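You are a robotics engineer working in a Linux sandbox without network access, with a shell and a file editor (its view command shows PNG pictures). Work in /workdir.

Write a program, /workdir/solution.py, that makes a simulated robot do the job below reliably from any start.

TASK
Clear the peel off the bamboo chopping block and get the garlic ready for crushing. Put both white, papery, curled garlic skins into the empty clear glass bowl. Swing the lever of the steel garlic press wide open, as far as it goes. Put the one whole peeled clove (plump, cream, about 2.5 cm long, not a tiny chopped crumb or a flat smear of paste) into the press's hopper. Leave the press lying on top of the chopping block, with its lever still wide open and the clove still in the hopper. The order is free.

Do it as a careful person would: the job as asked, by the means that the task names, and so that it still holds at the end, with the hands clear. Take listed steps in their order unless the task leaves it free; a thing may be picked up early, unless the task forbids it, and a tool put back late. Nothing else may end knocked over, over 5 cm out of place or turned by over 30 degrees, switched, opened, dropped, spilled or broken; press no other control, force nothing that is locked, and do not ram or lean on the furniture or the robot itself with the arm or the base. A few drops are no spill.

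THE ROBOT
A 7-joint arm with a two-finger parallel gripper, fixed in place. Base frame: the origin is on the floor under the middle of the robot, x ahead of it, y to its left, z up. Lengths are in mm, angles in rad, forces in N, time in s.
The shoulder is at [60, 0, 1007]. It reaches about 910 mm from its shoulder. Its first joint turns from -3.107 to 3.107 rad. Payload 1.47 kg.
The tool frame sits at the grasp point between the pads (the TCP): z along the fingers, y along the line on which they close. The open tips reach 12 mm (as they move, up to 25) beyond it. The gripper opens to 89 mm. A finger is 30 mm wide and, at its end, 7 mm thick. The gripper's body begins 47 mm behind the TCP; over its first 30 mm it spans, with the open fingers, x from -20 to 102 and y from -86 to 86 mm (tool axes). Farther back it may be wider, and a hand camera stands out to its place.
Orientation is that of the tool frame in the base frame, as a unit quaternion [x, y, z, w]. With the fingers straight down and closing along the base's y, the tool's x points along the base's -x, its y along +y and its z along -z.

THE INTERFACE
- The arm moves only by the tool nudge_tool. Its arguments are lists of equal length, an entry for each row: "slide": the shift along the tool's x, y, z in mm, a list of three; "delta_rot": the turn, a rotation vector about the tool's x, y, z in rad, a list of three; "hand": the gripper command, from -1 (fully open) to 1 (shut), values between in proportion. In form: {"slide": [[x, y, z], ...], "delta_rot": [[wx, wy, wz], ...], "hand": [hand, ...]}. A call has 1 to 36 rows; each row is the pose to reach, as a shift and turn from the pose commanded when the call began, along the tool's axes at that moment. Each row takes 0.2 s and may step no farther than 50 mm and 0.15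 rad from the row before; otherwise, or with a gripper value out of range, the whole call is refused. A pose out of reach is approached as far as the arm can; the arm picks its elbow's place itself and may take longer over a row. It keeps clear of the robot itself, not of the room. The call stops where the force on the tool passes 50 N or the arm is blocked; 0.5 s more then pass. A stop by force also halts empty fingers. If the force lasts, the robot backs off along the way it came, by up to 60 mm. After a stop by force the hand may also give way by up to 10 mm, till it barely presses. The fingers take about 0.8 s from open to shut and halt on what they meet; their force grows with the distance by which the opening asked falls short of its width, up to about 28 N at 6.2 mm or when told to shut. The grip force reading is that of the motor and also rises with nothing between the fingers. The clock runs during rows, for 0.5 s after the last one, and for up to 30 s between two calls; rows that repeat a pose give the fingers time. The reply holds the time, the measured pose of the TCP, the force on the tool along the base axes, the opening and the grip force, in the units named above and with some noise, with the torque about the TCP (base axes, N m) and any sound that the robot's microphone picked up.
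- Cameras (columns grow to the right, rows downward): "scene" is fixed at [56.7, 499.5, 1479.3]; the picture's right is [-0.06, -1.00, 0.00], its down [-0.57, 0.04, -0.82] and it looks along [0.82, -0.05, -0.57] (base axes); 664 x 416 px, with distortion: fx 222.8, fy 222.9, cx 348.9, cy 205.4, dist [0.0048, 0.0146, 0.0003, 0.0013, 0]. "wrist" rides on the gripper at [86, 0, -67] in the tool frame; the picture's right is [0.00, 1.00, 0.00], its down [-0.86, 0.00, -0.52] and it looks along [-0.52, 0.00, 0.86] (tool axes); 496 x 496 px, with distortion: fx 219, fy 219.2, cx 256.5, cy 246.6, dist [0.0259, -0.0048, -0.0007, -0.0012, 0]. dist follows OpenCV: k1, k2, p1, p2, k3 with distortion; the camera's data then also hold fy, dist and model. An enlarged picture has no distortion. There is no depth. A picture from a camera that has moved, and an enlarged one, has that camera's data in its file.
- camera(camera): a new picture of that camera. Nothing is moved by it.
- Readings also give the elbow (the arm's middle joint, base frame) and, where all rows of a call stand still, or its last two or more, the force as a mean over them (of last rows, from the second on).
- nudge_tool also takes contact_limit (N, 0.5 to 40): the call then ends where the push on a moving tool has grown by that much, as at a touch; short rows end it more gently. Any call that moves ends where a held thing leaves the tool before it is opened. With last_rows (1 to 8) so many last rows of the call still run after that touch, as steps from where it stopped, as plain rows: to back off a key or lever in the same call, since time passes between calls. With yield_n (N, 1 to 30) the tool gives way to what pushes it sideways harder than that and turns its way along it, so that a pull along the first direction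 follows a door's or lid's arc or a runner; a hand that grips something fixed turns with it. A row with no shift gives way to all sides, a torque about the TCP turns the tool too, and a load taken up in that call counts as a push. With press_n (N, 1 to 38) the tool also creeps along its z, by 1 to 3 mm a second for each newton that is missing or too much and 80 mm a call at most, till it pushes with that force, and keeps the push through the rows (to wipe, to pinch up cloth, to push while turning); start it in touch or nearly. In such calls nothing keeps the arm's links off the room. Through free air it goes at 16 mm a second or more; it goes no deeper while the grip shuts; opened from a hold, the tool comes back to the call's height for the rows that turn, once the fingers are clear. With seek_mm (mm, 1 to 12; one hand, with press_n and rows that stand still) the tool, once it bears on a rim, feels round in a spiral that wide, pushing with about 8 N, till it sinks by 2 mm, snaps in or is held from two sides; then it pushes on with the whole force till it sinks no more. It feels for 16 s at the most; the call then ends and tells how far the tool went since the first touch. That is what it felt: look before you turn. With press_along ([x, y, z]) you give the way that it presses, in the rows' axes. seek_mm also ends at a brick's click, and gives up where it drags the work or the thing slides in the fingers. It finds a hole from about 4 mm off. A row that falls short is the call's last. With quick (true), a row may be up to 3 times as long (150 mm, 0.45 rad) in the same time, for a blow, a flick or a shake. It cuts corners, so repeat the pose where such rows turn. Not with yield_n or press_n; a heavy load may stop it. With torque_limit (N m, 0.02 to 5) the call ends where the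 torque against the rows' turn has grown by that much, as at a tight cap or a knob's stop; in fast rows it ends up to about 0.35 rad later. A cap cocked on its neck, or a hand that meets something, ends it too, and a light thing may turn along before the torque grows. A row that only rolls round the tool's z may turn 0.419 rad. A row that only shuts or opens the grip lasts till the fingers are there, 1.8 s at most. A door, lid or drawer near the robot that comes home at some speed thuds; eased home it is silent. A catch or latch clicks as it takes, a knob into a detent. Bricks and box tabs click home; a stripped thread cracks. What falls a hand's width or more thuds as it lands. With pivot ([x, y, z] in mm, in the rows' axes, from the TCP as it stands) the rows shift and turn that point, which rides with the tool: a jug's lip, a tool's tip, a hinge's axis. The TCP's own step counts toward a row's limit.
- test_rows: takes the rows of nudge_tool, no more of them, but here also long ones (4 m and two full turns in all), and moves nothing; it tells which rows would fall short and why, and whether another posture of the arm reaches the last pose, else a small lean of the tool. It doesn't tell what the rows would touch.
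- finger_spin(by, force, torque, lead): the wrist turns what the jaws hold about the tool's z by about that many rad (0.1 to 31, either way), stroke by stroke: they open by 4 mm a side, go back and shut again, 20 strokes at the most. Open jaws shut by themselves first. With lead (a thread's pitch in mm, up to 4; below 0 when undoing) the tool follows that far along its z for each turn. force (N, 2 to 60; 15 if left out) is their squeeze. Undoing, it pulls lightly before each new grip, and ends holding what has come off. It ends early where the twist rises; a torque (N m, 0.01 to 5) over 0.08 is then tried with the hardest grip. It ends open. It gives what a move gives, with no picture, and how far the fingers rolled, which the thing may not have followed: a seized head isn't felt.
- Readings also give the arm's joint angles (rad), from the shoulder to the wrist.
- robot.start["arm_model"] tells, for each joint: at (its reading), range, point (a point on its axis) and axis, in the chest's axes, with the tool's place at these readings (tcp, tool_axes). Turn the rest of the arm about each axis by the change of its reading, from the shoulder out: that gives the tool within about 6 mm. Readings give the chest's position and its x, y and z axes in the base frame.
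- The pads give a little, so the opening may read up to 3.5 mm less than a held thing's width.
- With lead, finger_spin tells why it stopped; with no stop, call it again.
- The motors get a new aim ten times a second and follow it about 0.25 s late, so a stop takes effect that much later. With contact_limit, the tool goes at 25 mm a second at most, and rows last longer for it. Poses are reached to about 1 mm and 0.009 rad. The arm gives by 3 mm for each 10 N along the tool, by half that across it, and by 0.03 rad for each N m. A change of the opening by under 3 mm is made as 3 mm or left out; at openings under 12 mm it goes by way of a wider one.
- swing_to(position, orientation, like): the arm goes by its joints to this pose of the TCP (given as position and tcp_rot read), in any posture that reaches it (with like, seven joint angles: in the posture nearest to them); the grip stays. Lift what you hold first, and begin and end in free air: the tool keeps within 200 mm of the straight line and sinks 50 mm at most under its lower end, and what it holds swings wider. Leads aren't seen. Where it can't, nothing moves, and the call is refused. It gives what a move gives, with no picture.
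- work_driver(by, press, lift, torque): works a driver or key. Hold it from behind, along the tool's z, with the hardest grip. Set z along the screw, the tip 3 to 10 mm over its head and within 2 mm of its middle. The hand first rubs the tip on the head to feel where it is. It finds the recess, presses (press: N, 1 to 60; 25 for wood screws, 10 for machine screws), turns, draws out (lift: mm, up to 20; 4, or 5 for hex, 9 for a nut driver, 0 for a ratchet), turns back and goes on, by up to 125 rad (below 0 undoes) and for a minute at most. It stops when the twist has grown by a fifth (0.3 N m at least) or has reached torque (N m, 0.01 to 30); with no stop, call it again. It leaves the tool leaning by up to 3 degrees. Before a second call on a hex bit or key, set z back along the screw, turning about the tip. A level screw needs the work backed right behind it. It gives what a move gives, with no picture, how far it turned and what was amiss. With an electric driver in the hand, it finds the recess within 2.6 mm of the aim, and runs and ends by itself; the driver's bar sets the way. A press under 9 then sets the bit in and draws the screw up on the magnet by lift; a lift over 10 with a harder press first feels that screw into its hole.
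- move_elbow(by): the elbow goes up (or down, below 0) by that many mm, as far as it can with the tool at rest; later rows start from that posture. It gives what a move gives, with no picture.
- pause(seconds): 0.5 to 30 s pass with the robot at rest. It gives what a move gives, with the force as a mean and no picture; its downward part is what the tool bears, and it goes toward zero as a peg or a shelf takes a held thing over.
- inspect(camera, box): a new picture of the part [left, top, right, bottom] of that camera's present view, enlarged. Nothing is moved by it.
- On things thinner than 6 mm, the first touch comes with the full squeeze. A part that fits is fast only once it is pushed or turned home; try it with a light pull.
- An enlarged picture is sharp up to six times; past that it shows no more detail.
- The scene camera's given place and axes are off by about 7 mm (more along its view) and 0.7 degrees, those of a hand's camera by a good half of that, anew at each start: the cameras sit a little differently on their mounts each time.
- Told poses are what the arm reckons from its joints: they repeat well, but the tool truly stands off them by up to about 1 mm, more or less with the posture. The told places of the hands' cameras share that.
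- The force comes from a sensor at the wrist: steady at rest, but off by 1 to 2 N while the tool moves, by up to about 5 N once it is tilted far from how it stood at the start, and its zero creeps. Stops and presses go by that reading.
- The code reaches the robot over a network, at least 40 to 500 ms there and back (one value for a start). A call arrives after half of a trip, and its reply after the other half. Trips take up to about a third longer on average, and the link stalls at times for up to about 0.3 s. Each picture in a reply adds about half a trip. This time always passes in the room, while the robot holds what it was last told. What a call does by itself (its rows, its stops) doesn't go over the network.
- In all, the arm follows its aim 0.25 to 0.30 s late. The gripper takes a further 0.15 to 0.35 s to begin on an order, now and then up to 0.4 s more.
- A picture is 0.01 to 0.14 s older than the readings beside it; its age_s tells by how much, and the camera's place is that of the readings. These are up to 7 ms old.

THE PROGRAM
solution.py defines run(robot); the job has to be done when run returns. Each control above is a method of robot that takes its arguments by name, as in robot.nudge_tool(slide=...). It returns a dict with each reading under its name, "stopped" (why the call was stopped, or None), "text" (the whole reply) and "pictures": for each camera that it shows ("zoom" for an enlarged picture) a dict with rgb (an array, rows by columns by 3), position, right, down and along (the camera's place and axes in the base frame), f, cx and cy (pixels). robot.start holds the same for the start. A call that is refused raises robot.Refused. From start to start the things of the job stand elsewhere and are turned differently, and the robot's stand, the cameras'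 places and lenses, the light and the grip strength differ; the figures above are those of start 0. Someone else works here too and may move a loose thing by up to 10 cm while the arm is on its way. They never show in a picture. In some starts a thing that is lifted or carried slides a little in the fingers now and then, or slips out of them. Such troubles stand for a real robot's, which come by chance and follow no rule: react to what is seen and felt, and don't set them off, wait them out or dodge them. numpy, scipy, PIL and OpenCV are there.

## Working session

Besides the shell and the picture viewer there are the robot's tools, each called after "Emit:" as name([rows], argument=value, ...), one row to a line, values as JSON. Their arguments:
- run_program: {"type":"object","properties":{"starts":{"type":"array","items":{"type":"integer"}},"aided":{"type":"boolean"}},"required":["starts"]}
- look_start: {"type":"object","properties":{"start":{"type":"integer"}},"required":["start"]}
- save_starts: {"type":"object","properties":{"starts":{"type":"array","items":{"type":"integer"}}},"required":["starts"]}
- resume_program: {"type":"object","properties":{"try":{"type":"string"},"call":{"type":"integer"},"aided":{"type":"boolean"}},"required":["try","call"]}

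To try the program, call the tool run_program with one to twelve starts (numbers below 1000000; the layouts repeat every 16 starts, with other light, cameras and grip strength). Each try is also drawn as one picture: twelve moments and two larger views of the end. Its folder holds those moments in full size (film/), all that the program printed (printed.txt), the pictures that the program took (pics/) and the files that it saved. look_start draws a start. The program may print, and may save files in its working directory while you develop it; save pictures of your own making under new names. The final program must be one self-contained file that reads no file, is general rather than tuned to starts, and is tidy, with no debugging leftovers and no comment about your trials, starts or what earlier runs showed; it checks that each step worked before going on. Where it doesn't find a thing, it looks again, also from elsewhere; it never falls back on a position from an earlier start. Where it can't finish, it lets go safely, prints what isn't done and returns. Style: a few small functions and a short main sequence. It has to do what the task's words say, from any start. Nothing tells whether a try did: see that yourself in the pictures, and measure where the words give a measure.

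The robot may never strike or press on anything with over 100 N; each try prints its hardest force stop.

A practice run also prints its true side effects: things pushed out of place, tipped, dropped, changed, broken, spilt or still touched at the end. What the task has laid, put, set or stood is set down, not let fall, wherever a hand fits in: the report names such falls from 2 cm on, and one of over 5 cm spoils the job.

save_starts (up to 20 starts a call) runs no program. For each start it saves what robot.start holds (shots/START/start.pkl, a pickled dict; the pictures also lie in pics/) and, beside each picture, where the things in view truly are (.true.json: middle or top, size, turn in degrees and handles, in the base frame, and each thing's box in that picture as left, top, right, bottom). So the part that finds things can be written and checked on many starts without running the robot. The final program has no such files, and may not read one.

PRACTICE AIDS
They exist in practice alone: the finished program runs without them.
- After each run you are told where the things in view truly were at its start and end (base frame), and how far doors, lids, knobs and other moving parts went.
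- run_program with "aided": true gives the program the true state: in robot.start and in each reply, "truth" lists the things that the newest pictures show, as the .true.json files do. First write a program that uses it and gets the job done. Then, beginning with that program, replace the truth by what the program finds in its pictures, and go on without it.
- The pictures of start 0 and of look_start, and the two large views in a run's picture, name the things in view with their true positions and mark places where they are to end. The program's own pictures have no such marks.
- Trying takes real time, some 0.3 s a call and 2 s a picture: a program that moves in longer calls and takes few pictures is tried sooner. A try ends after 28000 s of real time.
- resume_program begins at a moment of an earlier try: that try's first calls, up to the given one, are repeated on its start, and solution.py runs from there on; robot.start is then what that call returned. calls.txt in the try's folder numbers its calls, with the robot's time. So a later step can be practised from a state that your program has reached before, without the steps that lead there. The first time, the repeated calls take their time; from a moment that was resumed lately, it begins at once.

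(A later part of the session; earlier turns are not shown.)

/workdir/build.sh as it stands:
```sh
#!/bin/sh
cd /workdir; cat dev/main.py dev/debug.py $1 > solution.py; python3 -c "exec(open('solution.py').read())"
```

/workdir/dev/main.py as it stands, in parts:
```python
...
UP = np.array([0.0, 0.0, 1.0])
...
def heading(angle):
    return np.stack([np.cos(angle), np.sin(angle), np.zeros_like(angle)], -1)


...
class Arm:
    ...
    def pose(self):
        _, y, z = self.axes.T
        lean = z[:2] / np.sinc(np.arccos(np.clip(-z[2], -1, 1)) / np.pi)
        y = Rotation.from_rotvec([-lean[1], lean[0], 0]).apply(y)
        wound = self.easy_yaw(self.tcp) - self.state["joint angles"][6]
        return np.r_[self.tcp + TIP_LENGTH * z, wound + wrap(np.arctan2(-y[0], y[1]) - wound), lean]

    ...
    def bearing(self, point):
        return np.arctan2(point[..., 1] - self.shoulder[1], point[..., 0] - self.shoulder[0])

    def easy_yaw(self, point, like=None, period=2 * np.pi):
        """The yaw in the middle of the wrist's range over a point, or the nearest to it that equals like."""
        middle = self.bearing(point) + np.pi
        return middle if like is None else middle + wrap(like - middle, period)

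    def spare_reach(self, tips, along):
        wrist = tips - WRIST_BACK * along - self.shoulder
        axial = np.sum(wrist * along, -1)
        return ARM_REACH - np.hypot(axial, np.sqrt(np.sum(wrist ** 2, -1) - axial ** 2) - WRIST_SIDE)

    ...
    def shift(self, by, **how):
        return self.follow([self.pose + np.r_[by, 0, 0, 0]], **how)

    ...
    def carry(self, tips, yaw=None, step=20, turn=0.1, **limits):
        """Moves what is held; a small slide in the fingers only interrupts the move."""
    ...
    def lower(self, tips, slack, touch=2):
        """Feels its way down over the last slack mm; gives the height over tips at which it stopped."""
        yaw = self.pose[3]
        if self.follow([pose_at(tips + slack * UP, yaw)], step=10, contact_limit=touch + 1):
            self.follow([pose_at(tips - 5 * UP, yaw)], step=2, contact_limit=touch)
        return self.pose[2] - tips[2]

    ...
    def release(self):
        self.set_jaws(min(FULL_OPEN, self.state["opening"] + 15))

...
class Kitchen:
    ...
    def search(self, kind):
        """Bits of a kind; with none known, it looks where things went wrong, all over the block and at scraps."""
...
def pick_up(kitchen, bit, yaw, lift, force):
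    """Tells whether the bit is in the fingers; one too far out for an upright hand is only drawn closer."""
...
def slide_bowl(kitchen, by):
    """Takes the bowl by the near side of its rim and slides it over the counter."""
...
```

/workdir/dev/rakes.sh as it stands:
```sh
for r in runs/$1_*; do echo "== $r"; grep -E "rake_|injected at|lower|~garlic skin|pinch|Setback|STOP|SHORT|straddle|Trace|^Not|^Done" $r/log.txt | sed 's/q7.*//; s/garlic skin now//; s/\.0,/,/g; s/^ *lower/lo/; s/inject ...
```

Emit:
run_program(starts=[2008,2024,2016,2032,2040,2000], aided=true)

```text
start 2008: the program ran to its end; ended at 328 s after 216 calls; force stops 0; side effects: garlic press lever was not taken as far as it goes; picture: runs/053_start2008/film.png
truly, at the start (base frame, mm): garlic skin middle [742.0, 164.0, 929.0], turned 16.0 degrees; glass scraps bowl middle [770.0, -50.0, 913.0], turned -90.0 degrees; garlic skin middle [754.0, 128.0, 931.0], turned 110.0 degrees; garlic press lever middle [600.0, -207.0, 916.0], turned to -0.0 degrees (shut 0.0, open 140.0); peeled garlic clove middle [668.0, 274.0, 930.0], turned -90.0 degrees; garlic press hopper top [600.0, -149.0, 885.0], turned -90.0 degrees; garlic press middle [600.0, -212.0, 901.0], turned -90.0 degrees; chopping block top top [668.0, 274.0, 923.0], turned -90.0 degrees; garlic paste middle [522.0, 213.0, 925.0]
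truly, at the end (base frame, mm): garlic skin middle [757.0, -49.0, 891.0], turned 16.0 degrees; glass scraps bowl middle [770.0, -50.0, 913.0], turned -90.0 degrees; garlic skin middle [791.0, -53.0, 893.0], turned -169.0 degrees; garlic press lever middle [600.0, -207.0, 916.0], turned to -0.0 degrees (shut 0.0, open 140.0); peeled garlic clove middle [667.0, 274.0, 930.0], turned -90.0 degrees; garlic press hopper top [600.0, -149.0, 885.0], turned -90.0 degrees; garlic press middle [600.0, -212.0, 901.0], turned -90.0 degrees; chopping block top top [668.0, 274.0, 923.0], turned -90.0 degrees; crumb of garlic middle [552.0, 168.0, 925.0], turned -90.0 degrees; silicone spatula middle [895.0, -170.0, 886.0], turned 91.0 degrees; crumb of garlic middle [528.0, 193.0, 925.0], turned -90.0 degrees; garlic paste middle [522.0, 213.0, 925.0]; garlic paste middle [539.0, 251.0, 925.0]; bamboo chopping block middle [668.0, 274.0, 901.0], turned -90.0 degrees; crumb of garlic middle [566.0, 298.0, 926.0], turned -90.0 degrees; kitchen paper sheet middle [640.0, -380.0, 880.0], its own corners [[529.0, -276.0, 880.0], [541.0, -495.0, 880.0], [751.0, -485.0, 880.0], [739.0, -265.0, 880.0]], 100% lying open
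truly, parts that move: garlic press lever turns from 0 (shut) to 140 (open) degrees: -0 at the start, -0 to -0 on the way, -0 at the end
Setback: injected.
Not done: the press on the block, the lever wide open, the clove in the hopper.
end 327s, 46 pictures, elbow (1118.0, 336.2) q [1.  1.  0.4 2.1 0.4 1.8 1.9] swings 39 98s

start 2024: the program ran to its end; ended at 354 s after 237 calls; force stops 0; side effects: garlic press lever was not taken as far as it goes; picture: runs/053_start2024/film.png
truly, at the start (base frame, mm): garlic skin middle [742.0, 164.0, 929.0], turned 16.0 degrees; glass scraps bowl middle [770.0, -50.0, 913.0], turned -90.0 degrees; garlic skin middle [754.0, 128.0, 931.0], turned 110.0 degrees; garlic press lever middle [600.0, -207.0, 916.0], turned to -0.0 degrees (shut 0.0, open 140.0); peeled garlic clove middle [668.0, 274.0, 930.0], turned -90.0 degrees; garlic press hopper top [600.0, -149.0, 885.0], turned -90.0 degrees; garlic press middle [600.0, -212.0, 901.0], turned -90.0 degrees; chopping block top top [668.0, 274.0, 923.0], turned -90.0 degrees; garlic paste middle [522.0, 213.0, 925.0]
truly, at the end (base frame, mm): garlic skin middle [751.0, -51.0, 892.0], turned -18.0 degrees; glass scraps bowl middle [770.0, -50.0, 913.0], turned -90.0 degrees; garlic skin middle [783.0, -51.0, 893.0], turned -176.0 degrees; garlic press lever middle [600.0, -207.0, 916.0], turned to -0.0 degrees (shut 0.0, open 140.0); peeled garlic clove middle [667.0, 274.0, 930.0], turned -90.0 degrees; garlic press hopper top [600.0, -149.0, 885.0], turned -90.0 degrees; garlic press middle [600.0, -212.0, 901.0], turned -90.0 degrees; chopping block top top [668.0, 274.0, 923.0], turned -90.0 degrees; crumb of garlic middle [552.0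, 168.0, 925.0], turned -90.0 degrees; silicone spatula middle [895.0, -170.0, 886.0], turned 91.0 degrees; crumb of garlic middle [528.0, 193.0, 925.0], turned -90.0 degrees; garlic paste middle [522.0, 213.0, 925.0]; garlic paste middle [539.0, 251.0, 925.0]; bamboo chopping block middle [668.0, 274.0, 901.0], turned -90.0 degrees; crumb of garlic middle [566.0, 298.0, 926.0], turned -90.0 degrees; kitchen paper sheet middle [640.0, -380.0, 880.0], its own corners [[529.0, -276.0, 880.0], [541.0, -495.0, 880.0], [751.0, -485.0, 880.0], [739.0, -265.0, 880.0]], 100% lying open
truly, parts that move: garlic press lever turns from 0 (shut) to 140 (open) degrees: -0 at the start, -0 to -0 on the way, -0 at the end; salt mill top turns from 0 (shut) to 360 (open) degrees: 0 at the start, 0 to 0 on the way, 0 at the end
Setback: injected.
Setback: what was carried slipped out.
Not done: the press on the block, the lever wide open, the clove in the hopper.
end 354s, 50 pictures, elbow (1102.9, 310.9) q [0.9 1.1 0.3 2.1 0.4 1.8 1.9] swings 41 107s

start 2016: the program ran to its end; ended at 461 s after 253 calls; force stops 0; side effects: garlic press lever was not taken as far as it goes; picture: runs/053_start2016/film.png
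truly, at the start (base frame, mm): garlic skin middle [738.0, 218.0, 929.0], turned 116.0 degrees; glass scraps bowl middle [709.0, -84.0, 913.0], turned -90.0 degrees; garlic skin middle [574.0, 294.0, 931.0], turned 179.0 degrees; garlic press lever middle [563.0, -265.0, 916.0], turned to -0.0 degrees (shut 0.0, open 140.0); peeled garlic clove middle [617.0, 274.0, 930.0], turned -90.0 degrees; garlic press hopper top [613.0, -237.0, 884.0], turned -151.0 degrees; garlic press middle [558.0, -268.0, 901.0], turned -151.0 degrees; chopping block top top [617.0, 274.0, 923.0], turned -90.0 degrees; crumb of garlic middle [501.0, 168.0, 925.0], turned -90.0 degrees; crumb of garlic middle [478.0, 193.0, 925.0], turned -90.0 degrees; garlic paste middle [472.0, 213.0, 925.0]; garlic paste middle [489.0, 252.0, 925.0]; garlic paste middle [460.0, 281.0, 924.0]
truly, at the end (base frame, mm): garlic skin middle [726.0, -83.0, 891.0], turned 18.0 degrees; glass scraps bowl middle [709.0, -84.0, 913.0], turned -90.0 degrees; garlic skin middle [690.0, -84.0, 893.0], turned 1.0 degrees; garlic press lever middle [563.0, -265.0, 916.0], turned to -0.0 degrees (shut 0.0, open 140.0); peeled garlic clove middle [617.0, 274.0, 930.0], turned -90.0 degrees; garlic press hopper top [613.0, -237.0, 884.0], turned -151.0 degrees; garlic press middle [558.0, -268.0, 901.0], turned -151.0 degrees; chopping block top top [618.0, 274.0, 923.0], turned -90.0 degrees; crumb of garlic middle [501.0, 168.0, 925.0], turned -90.0 degrees; silicone spatula middle [845.0, -170.0, 886.0], turned 91.0 degrees; crumb of garlic middle [478.0, 193.0, 925.0], turned -90.0 degrees; garlic paste middle [472.0, 213.0, 925.0]; kitchen paper sheet middle [590.0, -380.0, 880.0], its own corners [[479.0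, -276.0, 880.0], [491.0, -495.0, 880.0], [701.0, -484.0, 880.0], [689.0, -265.0, 880.0]], 100% lying open; garlic paste middle [489.0, 252.0, 925.0]; bamboo chopping block middle [618.0, 274.0, 901.0], turned -90.0 degrees
truly, parts that move: garlic press lever turns from 0 (shut) to 140 (open) degrees: -0 at the start, -0 to -0 on the way, -0 at the end; salt mill top turns from 0 (shut) to 360 (open) degrees: 0 at the start, 0 to 0 on the way, 0 at the end; pepper mill top turns from 0 (shut) to 360 (open) degrees: 0 at the start, 0 to 0 on the way, 0 at the end
Setback: injected.
Not done: the press on the block, the lever wide open, the clove in the hopper.
end 460s, 54 pictures, elbow (1087.0, 289.9) q [1.  1.1 0.4 2.2 0.5 1.8 1.8] swings 45 146s

start 2032: the program ran to its end; ended at 341 s after 200 calls; force stops 0; side effects: garlic press lever was not taken as far as it goes; picture: runs/053_start2032/film.png
truly, at the start (base frame, mm): garlic skin middle [738.0, 218.0, 929.0], turned 116.0 degrees; glass scraps bowl middle [709.0, -84.0, 913.0], turned -90.0 degrees; garlic skin middle [574.0, 294.0, 931.0], turned 179.0 degrees; garlic press lever middle [563.0, -265.0, 916.0], turned to -0.0 degrees (shut 0.0, open 140.0); peeled garlic clove middle [618.0, 274.0, 930.0], turned -90.0 degrees; garlic press hopper top [613.0, -237.0, 884.0], turned -151.0 degrees; garlic press middle [558.0, -268.0, 901.0], turned -151.0 degrees; chopping block top top [618.0, 274.0, 923.0], turned -90.0 degrees; garlic paste middle [472.0, 213.0, 925.0]; garlic paste middle [489.0, 251.0, 925.0]
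truly, at the end (base frame, mm): garlic skin middle [725.0, -87.0, 891.0], turned 3.0 degrees; glass scraps bowl middle [709.0, -84.0, 913.0], turned -90.0 degrees; garlic skin middle [690.0, -81.0, 893.0], turned -178.0 degrees; garlic press lever middle [563.0, -265.0, 916.0], turned to -0.0 degrees (shut 0.0, open 140.0); peeled garlic clove middle [617.0, 274.0, 930.0], turned -90.0 degrees; garlic press hopper top [613.0, -237.0, 884.0], turned -151.0 degrees; garlic press middle [558.0, -268.0, 901.0], turned -151.0 degrees; chopping block top top [618.0, 274.0, 923.0], turned -90.0 degrees; crumb of garlic middle [502.0, 168.0, 925.0], turned -90.0 degrees; silicone spatula middle [845.0, -170.0, 886.0], turned 91.0 degrees; crumb of garlic middle [478.0, 193.0, 925.0], turned -90.0 degrees; garlic paste middle [472.0, 213.0, 925.0]; kitchen paper sheet middle [590.0, -380.0, 880.0], its own corners [[479.0, -276.0, 880.0], [491.0, -495.0, 880.0], [701.0, -484.0, 880.0], [689.0, -265.0, 880.0]], 100% lying open; garlic paste middle [489.0, 251.0, 925.0]; bamboo chopping block middle [618.0, 274.0, 901.0], turned -90.0 degrees
truly, parts that move: garlic press lever turns from 0 (shut) to 140 (open) degrees: -0 at the start, -0 to -0 on the way, -0 at the end; salt mill top turns from 0 (shut) to 360 (open) degrees: 0 at the start, 0 to 0 on the way, 0 at the end; pepper mill top turns from 0 (shut) to 360 (open) degrees: 0 at the start, 0 to 0 on the way, 0 at the end
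Setback: injected.
Not done: the press on the block, the lever wide open, the clove in the hopper.
end 340s, 42 pictures, elbow (1102.2, 305.1) q [1.  1.1 0.4 2.2 0.5 1.8 1.8] swings 35 106s

start 2040: the program ran to its end; ended at 401 s after 230 calls; force stops 0; side effects: garlic press lever was not taken as far as it goes; picture: runs/053_start2040/film.png
truly, at the start (base frame, mm): garlic skin middle [742.0, 164.0, 929.0], turned 16.0 degrees; glass scraps bowl middle [770.0, -50.0, 913.0], turned -90.0 degrees; garlic skin middle [754.0, 128.0, 931.0], turned 110.0 degrees; garlic press lever middle [600.0, -207.0, 916.0], turned to -0.0 degrees (shut 0.0, open 140.0); peeled garlic clove middle [668.0, 274.0, 930.0], turned -90.0 degrees; garlic press hopper top [600.0, -149.0, 885.0], turned -90.0 degrees; garlic press middle [600.0, -212.0, 901.0], turned -90.0 degrees; chopping block top top [668.0, 274.0, 923.0], turned -90.0 degrees; garlic paste middle [522.0, 213.0, 925.0]
truly, at the end (base frame, mm): garlic skin middle [756.0, -50.0, 891.0], turned 12.0 degrees; glass scraps bowl middle [770.0, -50.0, 913.0], turned -90.0 degrees; garlic skin middle [791.0, -53.0, 891.0], turned -179.0 degrees; garlic press lever middle [600.0, -207.0, 916.0], turned to -0.0 degrees (shut 0.0, open 140.0); peeled garlic clove middle [667.0, 274.0, 930.0], turned -90.0 degrees; garlic press hopper top [600.0, -149.0, 885.0], turned -90.0 degrees; garlic press middle [600.0, -212.0, 901.0], turned -90.0 degrees; chopping block top top [668.0, 274.0, 923.0], turned -90.0 degrees; crumb of garlic middle [552.0, 168.0, 925.0], turned -90.0 degrees; silicone spatula middle [895.0, -170.0, 886.0], turned 91.0 degrees; crumb of garlic middle [528.0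, 193.0, 925.0], turned -90.0 degrees; garlic paste middle [522.0, 213.0, 925.0]; garlic paste middle [539.0, 251.0, 925.0]; bamboo chopping block middle [668.0, 274.0, 901.0], turned -90.0 degrees; crumb of garlic middle [566.0, 298.0, 926.0], turned -90.0 degrees; kitchen paper sheet middle [640.0, -380.0, 880.0], its own corners [[529.0, -276.0, 880.0], [541.0, -495.0, 880.0], [751.0, -485.0, 880.0], [739.0, -265.0, 880.0]], 100% lying open
truly, parts that move: garlic press lever turns from 0 (shut) to 140 (open) degrees: -0 at the start, -0 to -0 on the way, -0 at the end
Setback: injected.
Setback: what was carried slipped out.
Not done: the press on the block, the lever wide open, the clove in the hopper.
end 400s, 50 pictures, elbow (1112.1, 338.0) q [1.1 1.  0.3 2.1 0.4 1.8 1.9] swings 43 130s

start 2000: the program ran to its end; ended at 413 s after 257 calls; force stops 0; side effects: garlic press lever was not taken as far as it goes; picture: runs/053_start2000/film.png
truly, at the start (base frame, mm): garlic skin middle [738.0, 218.0, 929.0], turned 116.0 degrees; glass scraps bowl middle [709.0, -84.0, 913.0], turned -90.0 degrees; garlic skin middle [574.0, 294.0, 931.0], turned 179.0 degrees; garlic press lever middle [563.0, -265.0, 916.0], turned to -0.0 degrees (shut 0.0, open 140.0); peeled garlic clove middle [618.0, 274.0, 930.0], turned -90.0 degrees; garlic press hopper top [613.0, -237.0, 884.0], turned -151.0 degrees; garlic press middle [558.0, -268.0, 901.0], turned -151.0 degrees; chopping block top top [618.0, 274.0, 923.0], turned -90.0 degrees; garlic paste middle [472.0, 213.0, 925.0]; garlic paste middle [489.0, 251.0, 925.0]; garlic paste middle [460.0, 281.0, 924.0]
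truly, at the end (base frame, mm): garlic skin middle [692.0, -82.0, 891.0], turned 16.0 degrees; glass scraps bowl middle [709.0, -84.0, 913.0], turned -90.0 degrees; garlic skin middle [728.0, -86.0, 893.0], turned -178.0 degrees; garlic press lever middle [563.0, -265.0, 916.0], turned to -0.0 degrees (shut 0.0, open 140.0); peeled garlic clove middle [617.0, 274.0, 930.0], turned -90.0 degrees; garlic press hopper top [613.0, -237.0, 884.0], turned -151.0 degrees; garlic press middle [558.0, -268.0, 901.0], turned -151.0 degrees; chopping block top top [618.0, 274.0, 923.0], turned -90.0 degrees; crumb of garlic middle [502.0, 168.0, 925.0], turned -90.0 degrees; silicone spatula middle [845.0, -170.0, 886.0], turned 91.0 degrees; crumb of garlic middle [478.0, 193.0, 925.0], turned -90.0 degrees; garlic paste middle [472.0, 213.0, 925.0]; kitchen paper sheet middle [590.0, -380.0, 880.0], its own corners [[479.0, -276.0, 880.0], [491.0, -495.0, 880.0], [701.0, -484.0, 880.0], [689.0, -265.0, 880.0]], 100% lying open; garlic paste middle [489.0, 251.0, 925.0]; bamboo chopping block middle [618.0, 274.0, 901.0], turned -90.0 degrees
truly, parts that move: garlic press lever turns from 0 (shut) to 140 (open) degrees: -0 at the start, -0 to -0 on the way, -0 at the end; salt mill top turns from 0 (shut) to 360 (open) degrees: 0 at the start, 0 to 0 on the way, 0 at the end
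Setback: injected.
Setback: what was carried slipped out.
Not done: the press on the block, the lever wide open, the clove in the hopper.
end 412s, 55 pictures, elbow (1088.1, 298.0) q [1.  1.1 0.4 2.2 0.5 1.8 1.8] swings 45 124s
```

```bash
cd /workdir && sh dev/rakes.sh 053
```

```text
== runs/053_start2000
inj [771. 392. 924.] spare -116 edge 18| ~ (775, 392, 931.0) [(-169, 0)]
rake_closer|lo -2.6 [764. 228.6 922.8] lean 10.0 | ~ (676, 201, 929.0) [(111, 0)]
inj [757. 427. 924.] spare -121 edge 32| ~ (755, 425, 929.0) [(38, 0)]
rake_closer|lo 0.7 [779.1 443.3 928.9] lean 32.1 | ~ (632, 328, 929.0) [(74, 0)]
rake_closer| ~ (755, 334, 931.0) [(-167, 0)]
rake_closer|lo -1.2 [773.5 355.3 925.6] lean 21.7 | ~ (729, 274, 931.0) [(-165, 0)]
rake_closer|lo -2.8 [753.5 287.4 922.9] lean 11.0 | ~ (671, 245, 931.0) [(127, 0)]
straddle|lo -1.7 [632.5 332.8 922.4] lean 0.3 | pinch 19.8 19.9 9.8 z 922.6|Setback: what was carried slipped out.| ~ (630, 322, 929.0) [(53, 0)]
Not done: the press on the block, the le
== runs/053_start2008
rake_closer|lo 1.0 [784. 134.3 925.7] lean 9.3 | ~ (705, 118, 931.0) [(115, 0)]
rake_closer|lo 1.7 [772.9 161.9 926.3] lean 8.5 | ~ (691, 168, 929.0) [(22, 0)]
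inj [716. 377. 924.] spare -62 edge 121| ~ (716, 376, 929.0) [(108, 0)]
inj [678. 381. 924.] spare -33 edge 117| ~ (679, 381, 931.0) [(177, 0)]
rake_closer|lo 2.2 [690.8 408.8 927.4] lean 12.5 | ~ (652, 318, 931.0) [(171, 0)]
rake_closer|lo 1.0 [743.6 391. 927. ] lean 20.0 | ~ (639, 312, 929.0) [(115, 0)]
Not done: the press on the block, the le
== runs/053_start2016
inj [752. 439. 924.] spare -123 edge 42| ~ (753, 442, 931.0) [(-89, 0)]
rake_closer|lo -1.8 [765. 226.1 923. ] lean 10.1 | ~ (680, 200, 929.0) [(100, 0)]
inj [745. 476. 924.] spare -137 edge 20| ~ (746, 475, 929.0) [(77, 0)]
rake_closer|lo -2.3 [779.6 452.8 925.4] lean 34.3 | ~ (672, 355, 931.0) [(6, 0)]
rake_closer|lo -0.1 [699.2 368.9 924.5] lean 9.4 | ~ (637, 321, 931.0) [(-34, 0)]
rake_closer|lo -0.4 [770.6 491.7 927.8] lean 37.9 | ~ (686, 464, 929.0) [(73, 0)]
rake_closer|lo -1.5 [709.7 481.6 925. ] lean 24.1 | ~ (600, 434, 929.0) [(83, 0)]
rake_closer|lo -1.9 [622.8 452.6 922.4] lean 6.1 | ~ (567, 416, 929.0) [(94, 0)]
Not done: the press on the block, the le
== runs/053_start2024
rake_closer|lo 0.4 [781.6 136. 924.5] lean 9.0 | ~ (707, 118, 931.0) [(115, 0)]
rake_closer|lo 0.9 [770.5 163.3 924.9] lean 8.1 | ~ (696, 155, 929.0) [(50, 0)]
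inj [796. 321. 923.] spare -107 edge 45| ~ (801, 320, 931.0) [(145, 0)]
inj [821. 350. 923.] spare -140 edge 21| ~ (819, 348, 929.0) [(29, 0)]
rake_closer| ~ (644, 326, 929.0) [(70, 0)]
straddle|lo 0.7 [644.4 327.7 923.7] lean 0.4 | pinch 19.8 20.0 10.4 z 924.2|Setback: what was carried slipped out.
rake_closer|lo 2.3 [820.9 337.2 928.9] lean 29.8 | ~ (694, 219, 931.0) [(149, 0)]
Not done: the press on the block, the le
== runs/053_start2032
inj [721. 379. 924.] spare -67 edge 72| ~ (721, 381, 931.0) [(-84, 0)]
rake_closer|lo -1.6 [765.3 225.4 923.3] lean 10.1 | ~ (683, 205, 929.0) [(113, 0)]
inj [759. 384. 924.] spare -102 edge 34| ~ (757, 385, 929.0) [(23, 0)]
rake_closer|lo 0.3 [777.2 406. 927.3] lean 27.3 | ~ (661, 290, 929.0) [(-18, 0)]| ~ (714, 382, 931.0) [(-100, 0)]
rake_closer|lo -1.8 [739.3 393. 924.2] lean 19.3 | ~ (627, 336, 931.0) [(-65, 0)]
Not done: the press on the block, the le
== runs/053_start2040
rake_closer|lo -0.6 [781.7 134.7 923.9] lean 9.3 | ~ (706, 118, 931.0) [(115, 0)]
rake_closer|lo -0.3 [771.2 161.5 924.2] lean 8.1 | ~ (692, 171, 929.0) [(9, 0)]
inj [772. 229. 923.] spare -53 edge 69| ~ (770, 228, 929.0) [(38, 0)]
straddle|lo -0.5 [705.9 119.1 922.9] lean 0.1 | pinch 10.5 15.1 9.8 z 923.5| STOP row 18: the held thing left the tool; the comm|Setback: what was carried slipped out.| ~
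rake_closer|lo -0.7 [824.3 205.9 925.3] lean 21.1 | ~ (696, 166, 929.0) [(105, 99)]
rake_closer|lo 0.4 [799.3 228.5 925.9] lean 17.0 | ~ (709, 274, 929.0) [(45, 0)]
rake_closer|lo 0.2 [724.5 298.9 924.6] lean 7.9 | ~ (699, 217, 929.0) [(114, 0)]
Not done: the press on the block, the le
```

```bash
cd /workdir && cat > tmp/f6.py <<'E'

_clear = clear_skins
def clear_skins(kitchen):
    arm = kitchen.arm
    if not hasattr(kitchen, 'inj'):
        kitchen.inj = 1
        rng = np.random.default_rng(int(arm.state['time_s'] * 10))
        slide_bowl(kitchen, 90 * heading(arm.bearing(kitchen.bowl) + rng.uniform(-0.1, 0.1))[:2]); kitchen.bowl_shift[:] = 0
        clove = kitchen.search('clove')[0]
        p = clove.place[:3] + 100 * heading(arm.bearing(clove.place) + rng.uniform(0, 0.4))
        assert pick_up(kitchen, clove, arm.easy_yaw(p), 2, 6)
        arm.carry(np.r_[arm.pose[:2], kitchen.block[2] + 25], step=10)
        arm.carry(p + 25 * UP, arm.easy_yaw(p) + rng.uniform(-1.2, 1.2))
        arm.lower(p, 12); arm.shift(UP); arm.release(); arm.shift(30 * UP)
        print('   injected at', p.round(), 'spare', round(arm.spare_reach(p, -UP)), 'bowl', kitchen.bowl.round(), round(arm.spare_reach(kitchen.bowl[:3], -UP)))
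        kitchen.bits.append(clove)
    return _clear(kitchen)
E
./build.sh tmp/f6.py
```

```text
(no output)
```

Emit:
run_program(starts=[2008,2016,2012], aided=true)

```text
start 2008: the program ran to its end; ended at 417 s after 264 calls; force stops 0; side effects: garlic crumb was pushed out of place; scraper was pushed out of place; scraps bowl was pushed out of place; picture: runs/054_start2008/film.png
truly, at the start (base frame, mm): garlic skin middle [742.0, 164.0, 929.0], turned 16.0 degrees; glass scraps bowl middle [770.0, -50.0, 913.0], turned -90.0 degrees; garlic skin middle [754.0, 128.0, 931.0], turned 110.0 degrees; garlic press lever middle [600.0, -207.0, 916.0], turned to -0.0 degrees (shut 0.0, open 140.0); peeled garlic clove middle [668.0, 274.0, 930.0], turned -90.0 degrees; garlic press hopper top [600.0, -149.0, 885.0], turned -90.0 degrees; garlic press middle [600.0, -212.0, 901.0], turned -90.0 degrees; chopping block top top [668.0, 274.0, 923.0], turned -90.0 degrees; garlic paste middle [522.0, 213.0, 925.0]
truly, at the end (base frame, mm): garlic skin middle [841.0, -64.0, 892.0], turned 13.0 degrees; glass scraps bowl middle [857.0, -64.0, 913.0], turned -91.0 degrees; garlic skin middle [874.0, -65.0, 893.0], turned -176.0 degrees; garlic press lever middle [620.0, 22.0, 1012.0], turned to 140.0 degrees (shut 0.0, open 140.0); peeled garlic clove middle [757.0, 322.0, 930.0], turned 150.0 degrees; garlic press hopper top [606.0, 110.0, 927.0], turned 99.0 degrees; garlic press middle [597.0, 172.0, 944.0], turned 99.0 degrees; chopping block top top [668.0, 274.0, 923.0], turned -90.0 degrees; crumb of garlic middle [552.0, 168.0, 925.0], turned -90.0 degrees; crumb of garlic middle [528.0, 193.0, 925.0], turned -90.0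 degrees; crumb of garlic middle [603.0, 116.0, 931.0], turned 72.0 degrees; garlic paste middle [522.0, 213.0, 925.0]; garlic paste middle [539.0, 251.0, 925.0]; garlic paste middle [510.0, 281.0, 924.0]; crumb of garlic middle [566.0, 298.0, 926.0], turned -90.0 degrees; crumb of garlic middle [554.0, 314.0, 925.0], turned -90.0 degrees
truly, parts that move: garlic press lever turns from 0 (shut) to 140 (open) degrees: -0 at the start, -0 to 140 on the way, 140 at the end; top utensil unit drawer slides from 0 (shut) to 475 (open) mm: 0 at the start, 0 to 0 on the way, 0 at the end
Setback: the clove is gone.
Setback: the clove is no longer where it was.
Done: both skins in the bowl, the press on the block, the lever wide open, the clove in the hopper.
end 413s, 57 pictures, elbow (1091.0, 227.2) q [1.1 1.1 0.6 2.2 1.3 2.2 2. ] swings 49 148s

start 2016: the program ran to its end; ended at 442 s after 227 calls; force stops 0; side effects: scraps bowl was pushed out of place; scraper was pushed out of place; picture: runs/054_start2016/film.png
truly, at the start (base frame, mm): garlic skin middle [738.0, 218.0, 929.0], turned 116.0 degrees; glass scraps bowl middle [709.0, -84.0, 913.0], turned -90.0 degrees; garlic skin middle [574.0, 294.0, 931.0], turned 179.0 degrees; garlic press lever middle [563.0, -265.0, 916.0], turned to -0.0 degrees (shut 0.0, open 140.0); peeled garlic clove middle [617.0, 274.0, 930.0], turned -90.0 degrees; garlic press hopper top [613.0, -237.0, 884.0], turned -151.0 degrees; garlic press middle [558.0, -268.0, 901.0], turned -151.0 degrees; chopping block top top [617.0, 274.0, 923.0], turned -90.0 degrees; crumb of garlic middle [501.0, 168.0, 925.0], turned -90.0 degrees; crumb of garlic middle [478.0, 193.0, 925.0], turned -90.0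 degrees; garlic paste middle [472.0, 213.0, 925.0]; garlic paste middle [489.0, 252.0, 925.0]; garlic paste middle [460.0, 281.0, 924.0]
truly, at the end (base frame, mm): garlic skin middle [778.0, -88.0, 891.0], turned 12.0 degrees; glass scraps bowl middle [795.0, -90.0, 913.0], turned -91.0 degrees; garlic skin middle [815.0, -92.0, 893.0], turned -175.0 degrees; garlic press lever middle [609.0, 49.0, 1012.0], turned to 140.0 degrees (shut 0.0, open 140.0); peeled garlic clove middle [592.0, 138.0, 935.0], turned 134.0 degrees; garlic press hopper top [594.0, 136.0, 927.0], turned 100.0 degrees; garlic press middle [584.0, 198.0, 944.0], turned 100.0 degrees; chopping block top top [618.0, 274.0, 923.0], turned -90.0 degrees; crumb of garlic middle [501.0, 168.0, 925.0], turned -90.0 degrees; crumb of garlic middle [478.0, 193.0, 925.0], turned -90.0 degrees; garlic paste middle [472.0, 213.0, 925.0]; garlic paste middle [489.0, 252.0, 925.0]; garlic paste middle [460.0, 281.0, 924.0]; crumb of garlic middle [516.0, 298.0, 926.0], turned -90.0 degrees; crumb of garlic middle [504.0, 314.0, 925.0], turned -90.0 degrees; crumb of garlic middle [516.0, 333.0, 927.0], turned -90.0 degrees
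truly, parts that move: garlic press lever turns from 0 (shut) to 140 (open) degrees: -0 at the start, -0 to 140 on the way, 140 at the end; dial turns from 0 (shut) to 355 (open) degrees: 0 at the start, 0 to 0 on the way, 0 at the end
Done: both skins in the bowl, the press on the block, the lever wide open, the clove in the hopper.
end 438s, 46 pictures, elbow (1097.1, 304.9) q [1.1 1.1 0.5 2.2 1.3 2.3 2.5] swings 39 151s

start 2012: the program ran to its end; ended at 351 s after 209 calls; force stops 0; side effects: scraps bowl was pushed out of place; picture: runs/054_start2012/film.png
truly, at the start (base frame, mm): garlic skin middle [628.0, -33.0, 929.0], turned 144.0 degrees; glass scraps bowl middle [709.0, -230.0, 913.0], turned -114.0 degrees; garlic skin middle [578.0, -1.0, 931.0], turned -89.0 degrees; garlic press lever middle [497.0, -294.0, 916.0], turned to -0.0 degrees (shut 0.0, open 140.0); peeled garlic clove middle [617.0, 174.0, 930.0], turned -90.0 degrees; garlic press hopper top [474.0, -347.0, 885.0], turned 67.0 degrees; garlic press middle [499.0, -289.0, 901.0], turned 67.0 degrees; chopping block top top [618.0, 174.0, 923.0], turned -90.0 degrees; garlic paste middle [472.0, 113.0, 925.0]; garlic paste middle [489.0, 151.0, 925.0]; garlic paste middle [460.0, 181.0, 924.0]
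truly, at the end (base frame, mm): garlic skin middle [810.0, -274.0, 891.0], turned -143.0 degrees; glass scraps bowl middle [788.0, -266.0, 913.0], turned -114.0 degrees; garlic skin middle [778.0, -261.0, 893.0], turned 169.0 degrees; garlic press lever middle [590.0, -6.0, 1012.0], turned to 140.0 degrees (shut 0.0, open 140.0); peeled garlic clove middle [571.0, 80.0, 935.0], turned -94.0 degrees; garlic press hopper top [574.0, 81.0, 927.0], turned 100.0 degrees; garlic press middle [563.0, 143.0, 944.0], turned 100.0 degrees; chopping block top top [618.0, 174.0, 923.0], turned -90.0 degrees; crumb of garlic middle [478.0, 93.0, 925.0], turned -90.0 degrees; garlic paste middle [472.0, 113.0, 925.0]; crumb of garlic middle [502.0, 68.0, 925.0], turned -90.0 degrees; garlic paste middle [489.0, 151.0, 925.0]; garlic paste middle [460.0, 181.0, 924.0]; crumb of garlic middle [516.0, 198.0, 926.0], turned -90.0 degrees; crumb of garlic middle [504.0, 214.0, 925.0], turned -90.0 degrees; crumb of garlic middle [515.0, 233.0, 927.0], turned -90.0 degrees
truly, parts that move: garlic press lever turns from 0 (shut) to 140 (open) degrees: -0 at the start, -0 to 140 on the way, 140 at the end; top utensil unit drawer slides from 0 (shut) to 475 (open) mm: 0 at the start, 0 to 0 on the way, 0 at the end; dial turns from 0 (shut) to 355 (open) degrees: 0 at the start, 0 to 0 on the way, 0 at the end; second utensil unit drawer slides from 0 (shut) to 475 (open) mm: 0 at the start, 0 to 0 on the way, 0 at the end
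Setback: the clove is gone.
Done: both skins in the bowl, the press on the block, the lever wide open, the clove in the hopper.
end 347s, 44 pictures, elbow (1105.9, 327.0) q [1.2 1.1 0.7 2.3 1.5 2.3 2.1] swings 36 121s
```

```bash
cd /workdir && for r in runs/054_*; do echo "== $r"; sed -n '/injected at/,$p' $r/log.txt | grep -E "injected|rake_|lower|Setback|STOP|SHORT|~glass|~peeled|move_press|load_clove|lay_in|there\? False|^Not|^Done" | sed 's/q7.*//; s/\.0,/,/g; s/^\[[0-9]*s #[0-9]*\] //; s/peeled garlic //' | tr -s ' ' | cut -c1-70 | head -40 | tr '\n' '|'; echo; done
```

```text
== runs/054_start2008
 injected at [758. 322. 923.] spare -74 bowl [859. -65. 880. -0.] -96| ~clove now (757, 322, 930.0) [(150, 0)]|rake_closer| lower 1.6 [784. 134.6 925.7] lean 9.4 |rake_closer| lower 2.2 [773.6 162.6 926.2] lean 8.3 | lower 1.4 [706.3 119.1 924.4] lean 0.1 |lay_in_bowl| lower 8.5 [871.5 -65.4 893.5] lean 24.5 | lower 1.5 [695.9 151. 924.5] lean 0.3 |lay_in_bowl| lower 7.0 [845.3 -63.7 892. ] lean 18.8 |move_press [609.72 83. 922.99 1.74]| lower 0.0 [604.5 113.7 929. ] lean 0.4 |load_clove|Setback: the clove is gone.|load_clove|Setback: the clove is no longer where it was.|load_clove| lower 1.5 [567. 341.2 924.5] lean 0.1 | lower 2.6 [606.8 117.5 954.6] lean 0.1 |Done: both skins in the bowl, the press on the block, the lever wide o|
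== runs/054_start2012
 injected at [712. 210. 922.] spare 7 bowl [ 789. -266. 879. -0.] -71| ~clove now (711, 211, 930.0) [(-171, 0)]| lower 0.7 [628.7 -33.3 923. ] lean 0.2 |lay_in_bowl| lower 5.7 [ 800.6 -270.5 890. ] lean 18.8 | lower 0.5 [579.8 -2.8 922.8] lean 0.1 |lay_in_bowl| lower 4.1 [ 776.9 -260.2 888.4] lean 12.9 |move_press [578.1 54.47 922.31 1.74]| lower 0.4 [572.6 84.3 928.7] lean 0.2 |load_clove|Setback: the clove is gone.|load_clove| lower 0.3 [712.4 210.1 922.6] lean 0.2 | ~clove now (621, 108, 966.0) [(-85, 1)]| lower 2.0 [574.8 81.7 953.3] lean 0.1 | ~clove now (571, 80, 935.0) [(-94, 0)]|Done: both skins in the bowl, the press on the block, the lever wide o|
== runs/054_start2016
 injected at [692. 340. 923.] spare -25 bowl [794. -90. 880. 0.] -35| ~clove now (690, 339, 930.0) [(-162, 0)]| lower -0.6 [572.9 292.6 922.4] lean 0.2 |lay_in_bowl| lower 2.2 [806.9 -91.3 887.2] lean 10.3 |rake_closer| lower -1.1 [765.3 225.8 923.1] lean 10.4 | lower -0.9 [685.3 206. 922.1] lean 0.2 |lay_in_bowl| lower 1.3 [780.5 -88.8 886.2] lean 6.1 |move_press [596.59 111.83 922.97 1.74]| lower -0.2 [591.7 142.5 928.8] lean 0.2 |load_clove|rake_closer| lower -1.1 [717.4 352. 923.2] lean 10.6 | ~clove now (631, 317, 930.0) [(175, 0)]|load_clove| lower -0.7 [631.8 317.3 922.3] lean 0.1 | ~clove now (640, 163, 968.0) [(97, 0)]| lower 0.7 [592.2 135.6 952.7] lean 0.2 | ~clove now (592, 138, 935.0) [(134, 0)]|Done: both skins in the bowl, the press on the block, the lever wide o|
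```

```bash
cd /workdir && wc -l dev/main.py && cat runs/054_start2008/log.txt | head -150
```

```text
1140 dev/main.py
block [670.5  272.75 922.99  -0.  ] score 0.6 mount [ 2.529  2.026  1.398  0.004 -0.002  0.004] [[668.0, 274.0, 923.0]]
   bit clove [671. 275. 923.] [26.57 19.64  0.12 -0.04  0.04] sc 16.0 mf 1.0 clove [3.  1.1] -4
   bit clove [671. 275. 923.] [27.05 18.31  0.13 -0.04  0.03] sc 21.4 mf 0.6 clove [2.7 1.1] 1
   bit skin [744. 164. 923.] [31.06 19.84  0.26 -0.23 -0.13] sc 21.2 mf 1.2  skin [ 1.8 -0. ] -12
   bit skin [755. 129. 923.] [35.05 15.25  0.17 -0.19 -0.09] sc 19.1 mf 3.1  skin [0.9 1.3] -4
   bit clove [670. 275. 923.] [26.55 19.26  0.22 -0.04  0.03] sc 17.0 mf 0.5 clove [1.9 1.3] -1
   bit clove [670. 275. 923.] [26.57 20.1   0.18 -0.04  0.03] sc 17.8 mf 0.8 clove [1.9 0.9] 2
   bit clove [568. 335. 923.] [19.27 14.2  -0.03 -0.07  0.  ] sc 6.9 mf 10.8 arlic [2.6 1.6] 12
   bowl [772. -51. 880.] 0.85 [ 2. -1.]
[42s #27] slide_bowl [ 88.94 -13.79]
      ~glass scraps bowl now (857.0, -64.0, 913.0) [(-90.0, 1)]
   bowl [859. -65. 880.] 0.84 [ 2. -1.]
   bit clove [670. 275. 923.] [26.35 18.92  0.17 -0.04  0.04] sc 20.2 mf 0.7 clove [2.2 0.6] 0
[68s #40] straddle
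   bit clove [669. 274. 923.] [27.22 18.74 -0.02 -0.03  0.04] sc 19.4 mf 2.1 clove [ 1.4 -0.2] 0
   lower 1.8 [669.7 273.7 924.8] lean 0.1 q7 -1.141 open 32.5 0.0
   pinch 13.6 17.1 9.0 z 927.0
   lower 7.4 [757.4 321.9 930.4] lean 15.7 q7 0.897 open 17.1 9.3
   injected at [758. 322. 923.] spare -74 bowl [859. -65. 880.  -0.] -96
      ~peeled garlic clove now (757.0, 322.0, 930.0) [(150.0, 0)]
   bowl [858. -64. 880.] 0.85 [ 1.2 -0.5]
   in bowl 0 true 0
   bit skin [744. 164. 923.] [30.38 19.66  0.19 -0.22 -0.13] sc 21.9 mf 0.9  skin [ 1.8 -0.3] -13
   bit skin [755. 129. 923.] [35.11 15.43  0.06 -0.19 -0.09] sc 21.1 mf 3.5  skin [0.9 1.3] -3
[109s #68] rake_closer
   lower 1.6 [784.  134.6 925.7] lean 9.4 q7 1.562 open 2.9 0.1
      ~garlic skin now (706.0, 117.0, 931.0) [(115.0, 0)]
   bit skin [744. 164. 923.] [30.5  19.95  0.23 -0.22 -0.13] sc 22.3 mf 1.1  skin [ 2.  -0.2] -12
   bit skin [706. 119. 923.] [34.44 16.9   0.16 -0.2  -0.09] sc 12.9 mf 2.4  skin [0.3 2.1] -5
   bowl [858. -64. 880.] 0.86 [ 1.2 -0.5]
   in bowl 0 true 0
   bit skin [744. 164. 923.] [30.47 19.55  0.2  -0.22 -0.13] sc 24.5 mf 0.9  skin [1.8 0.1] -12
   bit skin [706. 119. 923.] [34.41 16.65  0.14 -0.2  -0.09] sc 13.9 mf 2.6  skin [0.4 2.5] -6
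[134s #85] rake_closer
   lower 2.2 [773.6 162.6 926.2] lean 8.3 q7 1.85 open 2.9 0.0
      ~garlic skin now (694.0, 151.0, 929.0) [(55.0, 0)]
   bit skin [695. 152. 923.] [30.46 19.49  0.24 -0.23 -0.13] sc 14.3 mf 1.0  skin [1.2 1.3] -10
   bit skin [706. 120. 923.] [34.24 17.05  0.16 -0.2  -0.09] sc 12.7 mf 2.5  skin [-0.   2.8] -5
   bowl [858. -65. 880.] 0.85 [ 1.2 -0.8]
   in bowl 0 true 0
   bit skin [696. 152. 923.] [31.15 20.07  0.23 -0.22 -0.13] sc 14.2 mf 1.1  skin [1.8 0.7] -9
   bit skin [706. 119. 923.] [34.9  17.03  0.14 -0.19 -0.08] sc 13.3 mf 3.2  skin [0.2 1.9] -3
[162s #102] straddle
   bit skin [696. 151. 923.] [29.5  23.69  0.06 -0.21 -0.12] sc 14.2 mf 5.3  skin [ 2.  -0.3] -10
   bit skin [706. 119. 923.] [33.09 15.53 -0.03 -0.18 -0.08] sc 12.6 mf 5.3  skin [0.3 2. ] -6
   lower 1.4 [706.3 119.1 924.4] lean 0.1 q7 1.398 open 32.8 0.0
   pinch 10.5 15.1 12.0 z 925.1
[184s #116] lay_in_bowl
      ~garlic skin now (870.0, -64.0, 961.0) [(-177.0, 27)]
   there? True 0.84 [-0.75  0.25  0.   -0.07] [ 0.5 -0.5]
   lower 8.5 [871.5 -65.4 893.5] lean 24.5 q7 0.026 open 15.1 12.5
      ~garlic skin now (874.0, -65.0, 893.0) [(-176.0, 0)]
   bowl [858. -64. 880.] 0.86 [ 1.2 -0.5]
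   in bowl 1 true 1
   bit skin [695. 152. 923.] [31.36 20.05  0.21 -0.22 -0.13] sc 14.8 mf 1.0  skin [1.3 0.7] -10
[206s #131] straddle
   bit skin [695. 151. 923.] [32.94 19.71  0.16 -0.22 -0.13] sc 20.6 mf 0.7  skin [1.3 0.1] -15
   lower 1.5 [695.9 151.  924.5] lean 0.3 q7 -0.497 open 33.1 0.2
   pinch 16.7 20.3 9.4 z 925.0
[222s #143] lay_in_bowl
      ~garlic skin now (842.0, -63.0, 958.0) [(12.0, 21)]
   there? True 0.86 [-1.5  -0.25  0.   -0.1 ] [-0.2 -0.8]
   lower 7.0 [845.3 -63.7 892. ] lean 18.8 q7 -0.054 open 20.3 8.9
      ~garlic skin now (841.0, -64.0, 892.0) [(13.0, 26)]
   bowl [858. -65. 880.] 0.86 [ 1.5 -0.8]
   in bowl 2 true 2
   press [ 601.33 -125.25  879.99    4.72] 0.53 0.33 lie 0 0 lever 0 loaded False err [1.2 1.4] 0.2deg true lever -0.0 tilt 0
[246s #158] move_press [609.72  83.   922.99   1.74]
   there? True 0.45 [ 1.   -3.    0.   -0.01] err [4.2 2.1] -0.5deg true lever -0.0 tilt 0
   lower 0.0 [604.5 113.7 929. ] lean 0.4 q7 1.59 open 33.9 28.0
      ~garlic press now (595.0, 170.0, 944.0) [(99.0, 0)]
   press [610.55  83.29 922.99   1.72] 0.53 0.43 lie 0 0 lever 0 loaded False err [ 0.  -1.7] -0.3deg true lever -0.0 tilt 0
[282s #174] swing_lever
   there? True 0.56 [ 0.25 -2.25  0.    0.02] err [-2.2 -1.2] 0.7deg true lever -0.0 tilt 0
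   press [611.24  84.46 922.99   1.71] 0.65 0.35 lie 0 0 lever 140 loaded False err [-0.7 -1.5] -0.9deg true lever 140.0 tilt 0
[310s #187] load_clove
Setback: the clove is gone.
   press [611.43  84.21 922.99   1.71] 0.66 0.35 lie 0 0 lever 140 loaded False err [-1.  -1.6] -0.8deg true lever 140.0 tilt 0
[332s #204] load_clove
   bit clove [568. 333. 923.] [18.5  13.94  0.02 -0.06  0.01] sc 8.8 mf 10.3 arlic [1.9 0.1] 6
[344s #213] straddle
Setback: the clove is no longer where it was.
   press [610.77  83.94 922.99   1.71] 0.66 0.35 lie 0 0 lever 140 loaded False err [-1.2 -1. ] -0.9deg true lever 140.0 tilt 0
   bit clove [568. 334. 923.] [19.1  14.44 -0.11 -0.06  0.01] sc 6.5 mf 10.5 arlic [1.8 1.1] 13
[363s #225] load_clove
   bit clove [568. 333. 923.] [18.66 14.01 -0.09 -0.06  0.01] sc 8.8 mf 10.7 arlic [1.6 0.3] 7
[371s #234] straddle
   lower 1.5 [567.  341.2 924.5] lean 0.1 q7 -1.098 open 33.1 0.0
   pinch 7.4 10.4 7.8 z 926.8
   there? True 0.72 [ 0.25  0.25  0.   -0.  ] err [-1.  -1.3] -1.0deg true lever 140.0 tilt 0
   lower 2.6 [606.8 117.5 954.6] lean 0.1 q7 -1.518 open 10.4 7.5
   press [611.45  84.19 922.99   1.71] 0.66 0.35 lie 0 0 lever 140 loaded True err [-1.  -1.6] -0.8deg true lever 140.0 tilt 0
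Done: both skins in the bowl, the press on the block, the lever wide open, the clove in the hopper.
end 413s, 57 pictures, elbow (1091.0, 227.2) q [1.1 1.1 0.6 2.2 1.3 2.2 2. ] swings 49 148s
```

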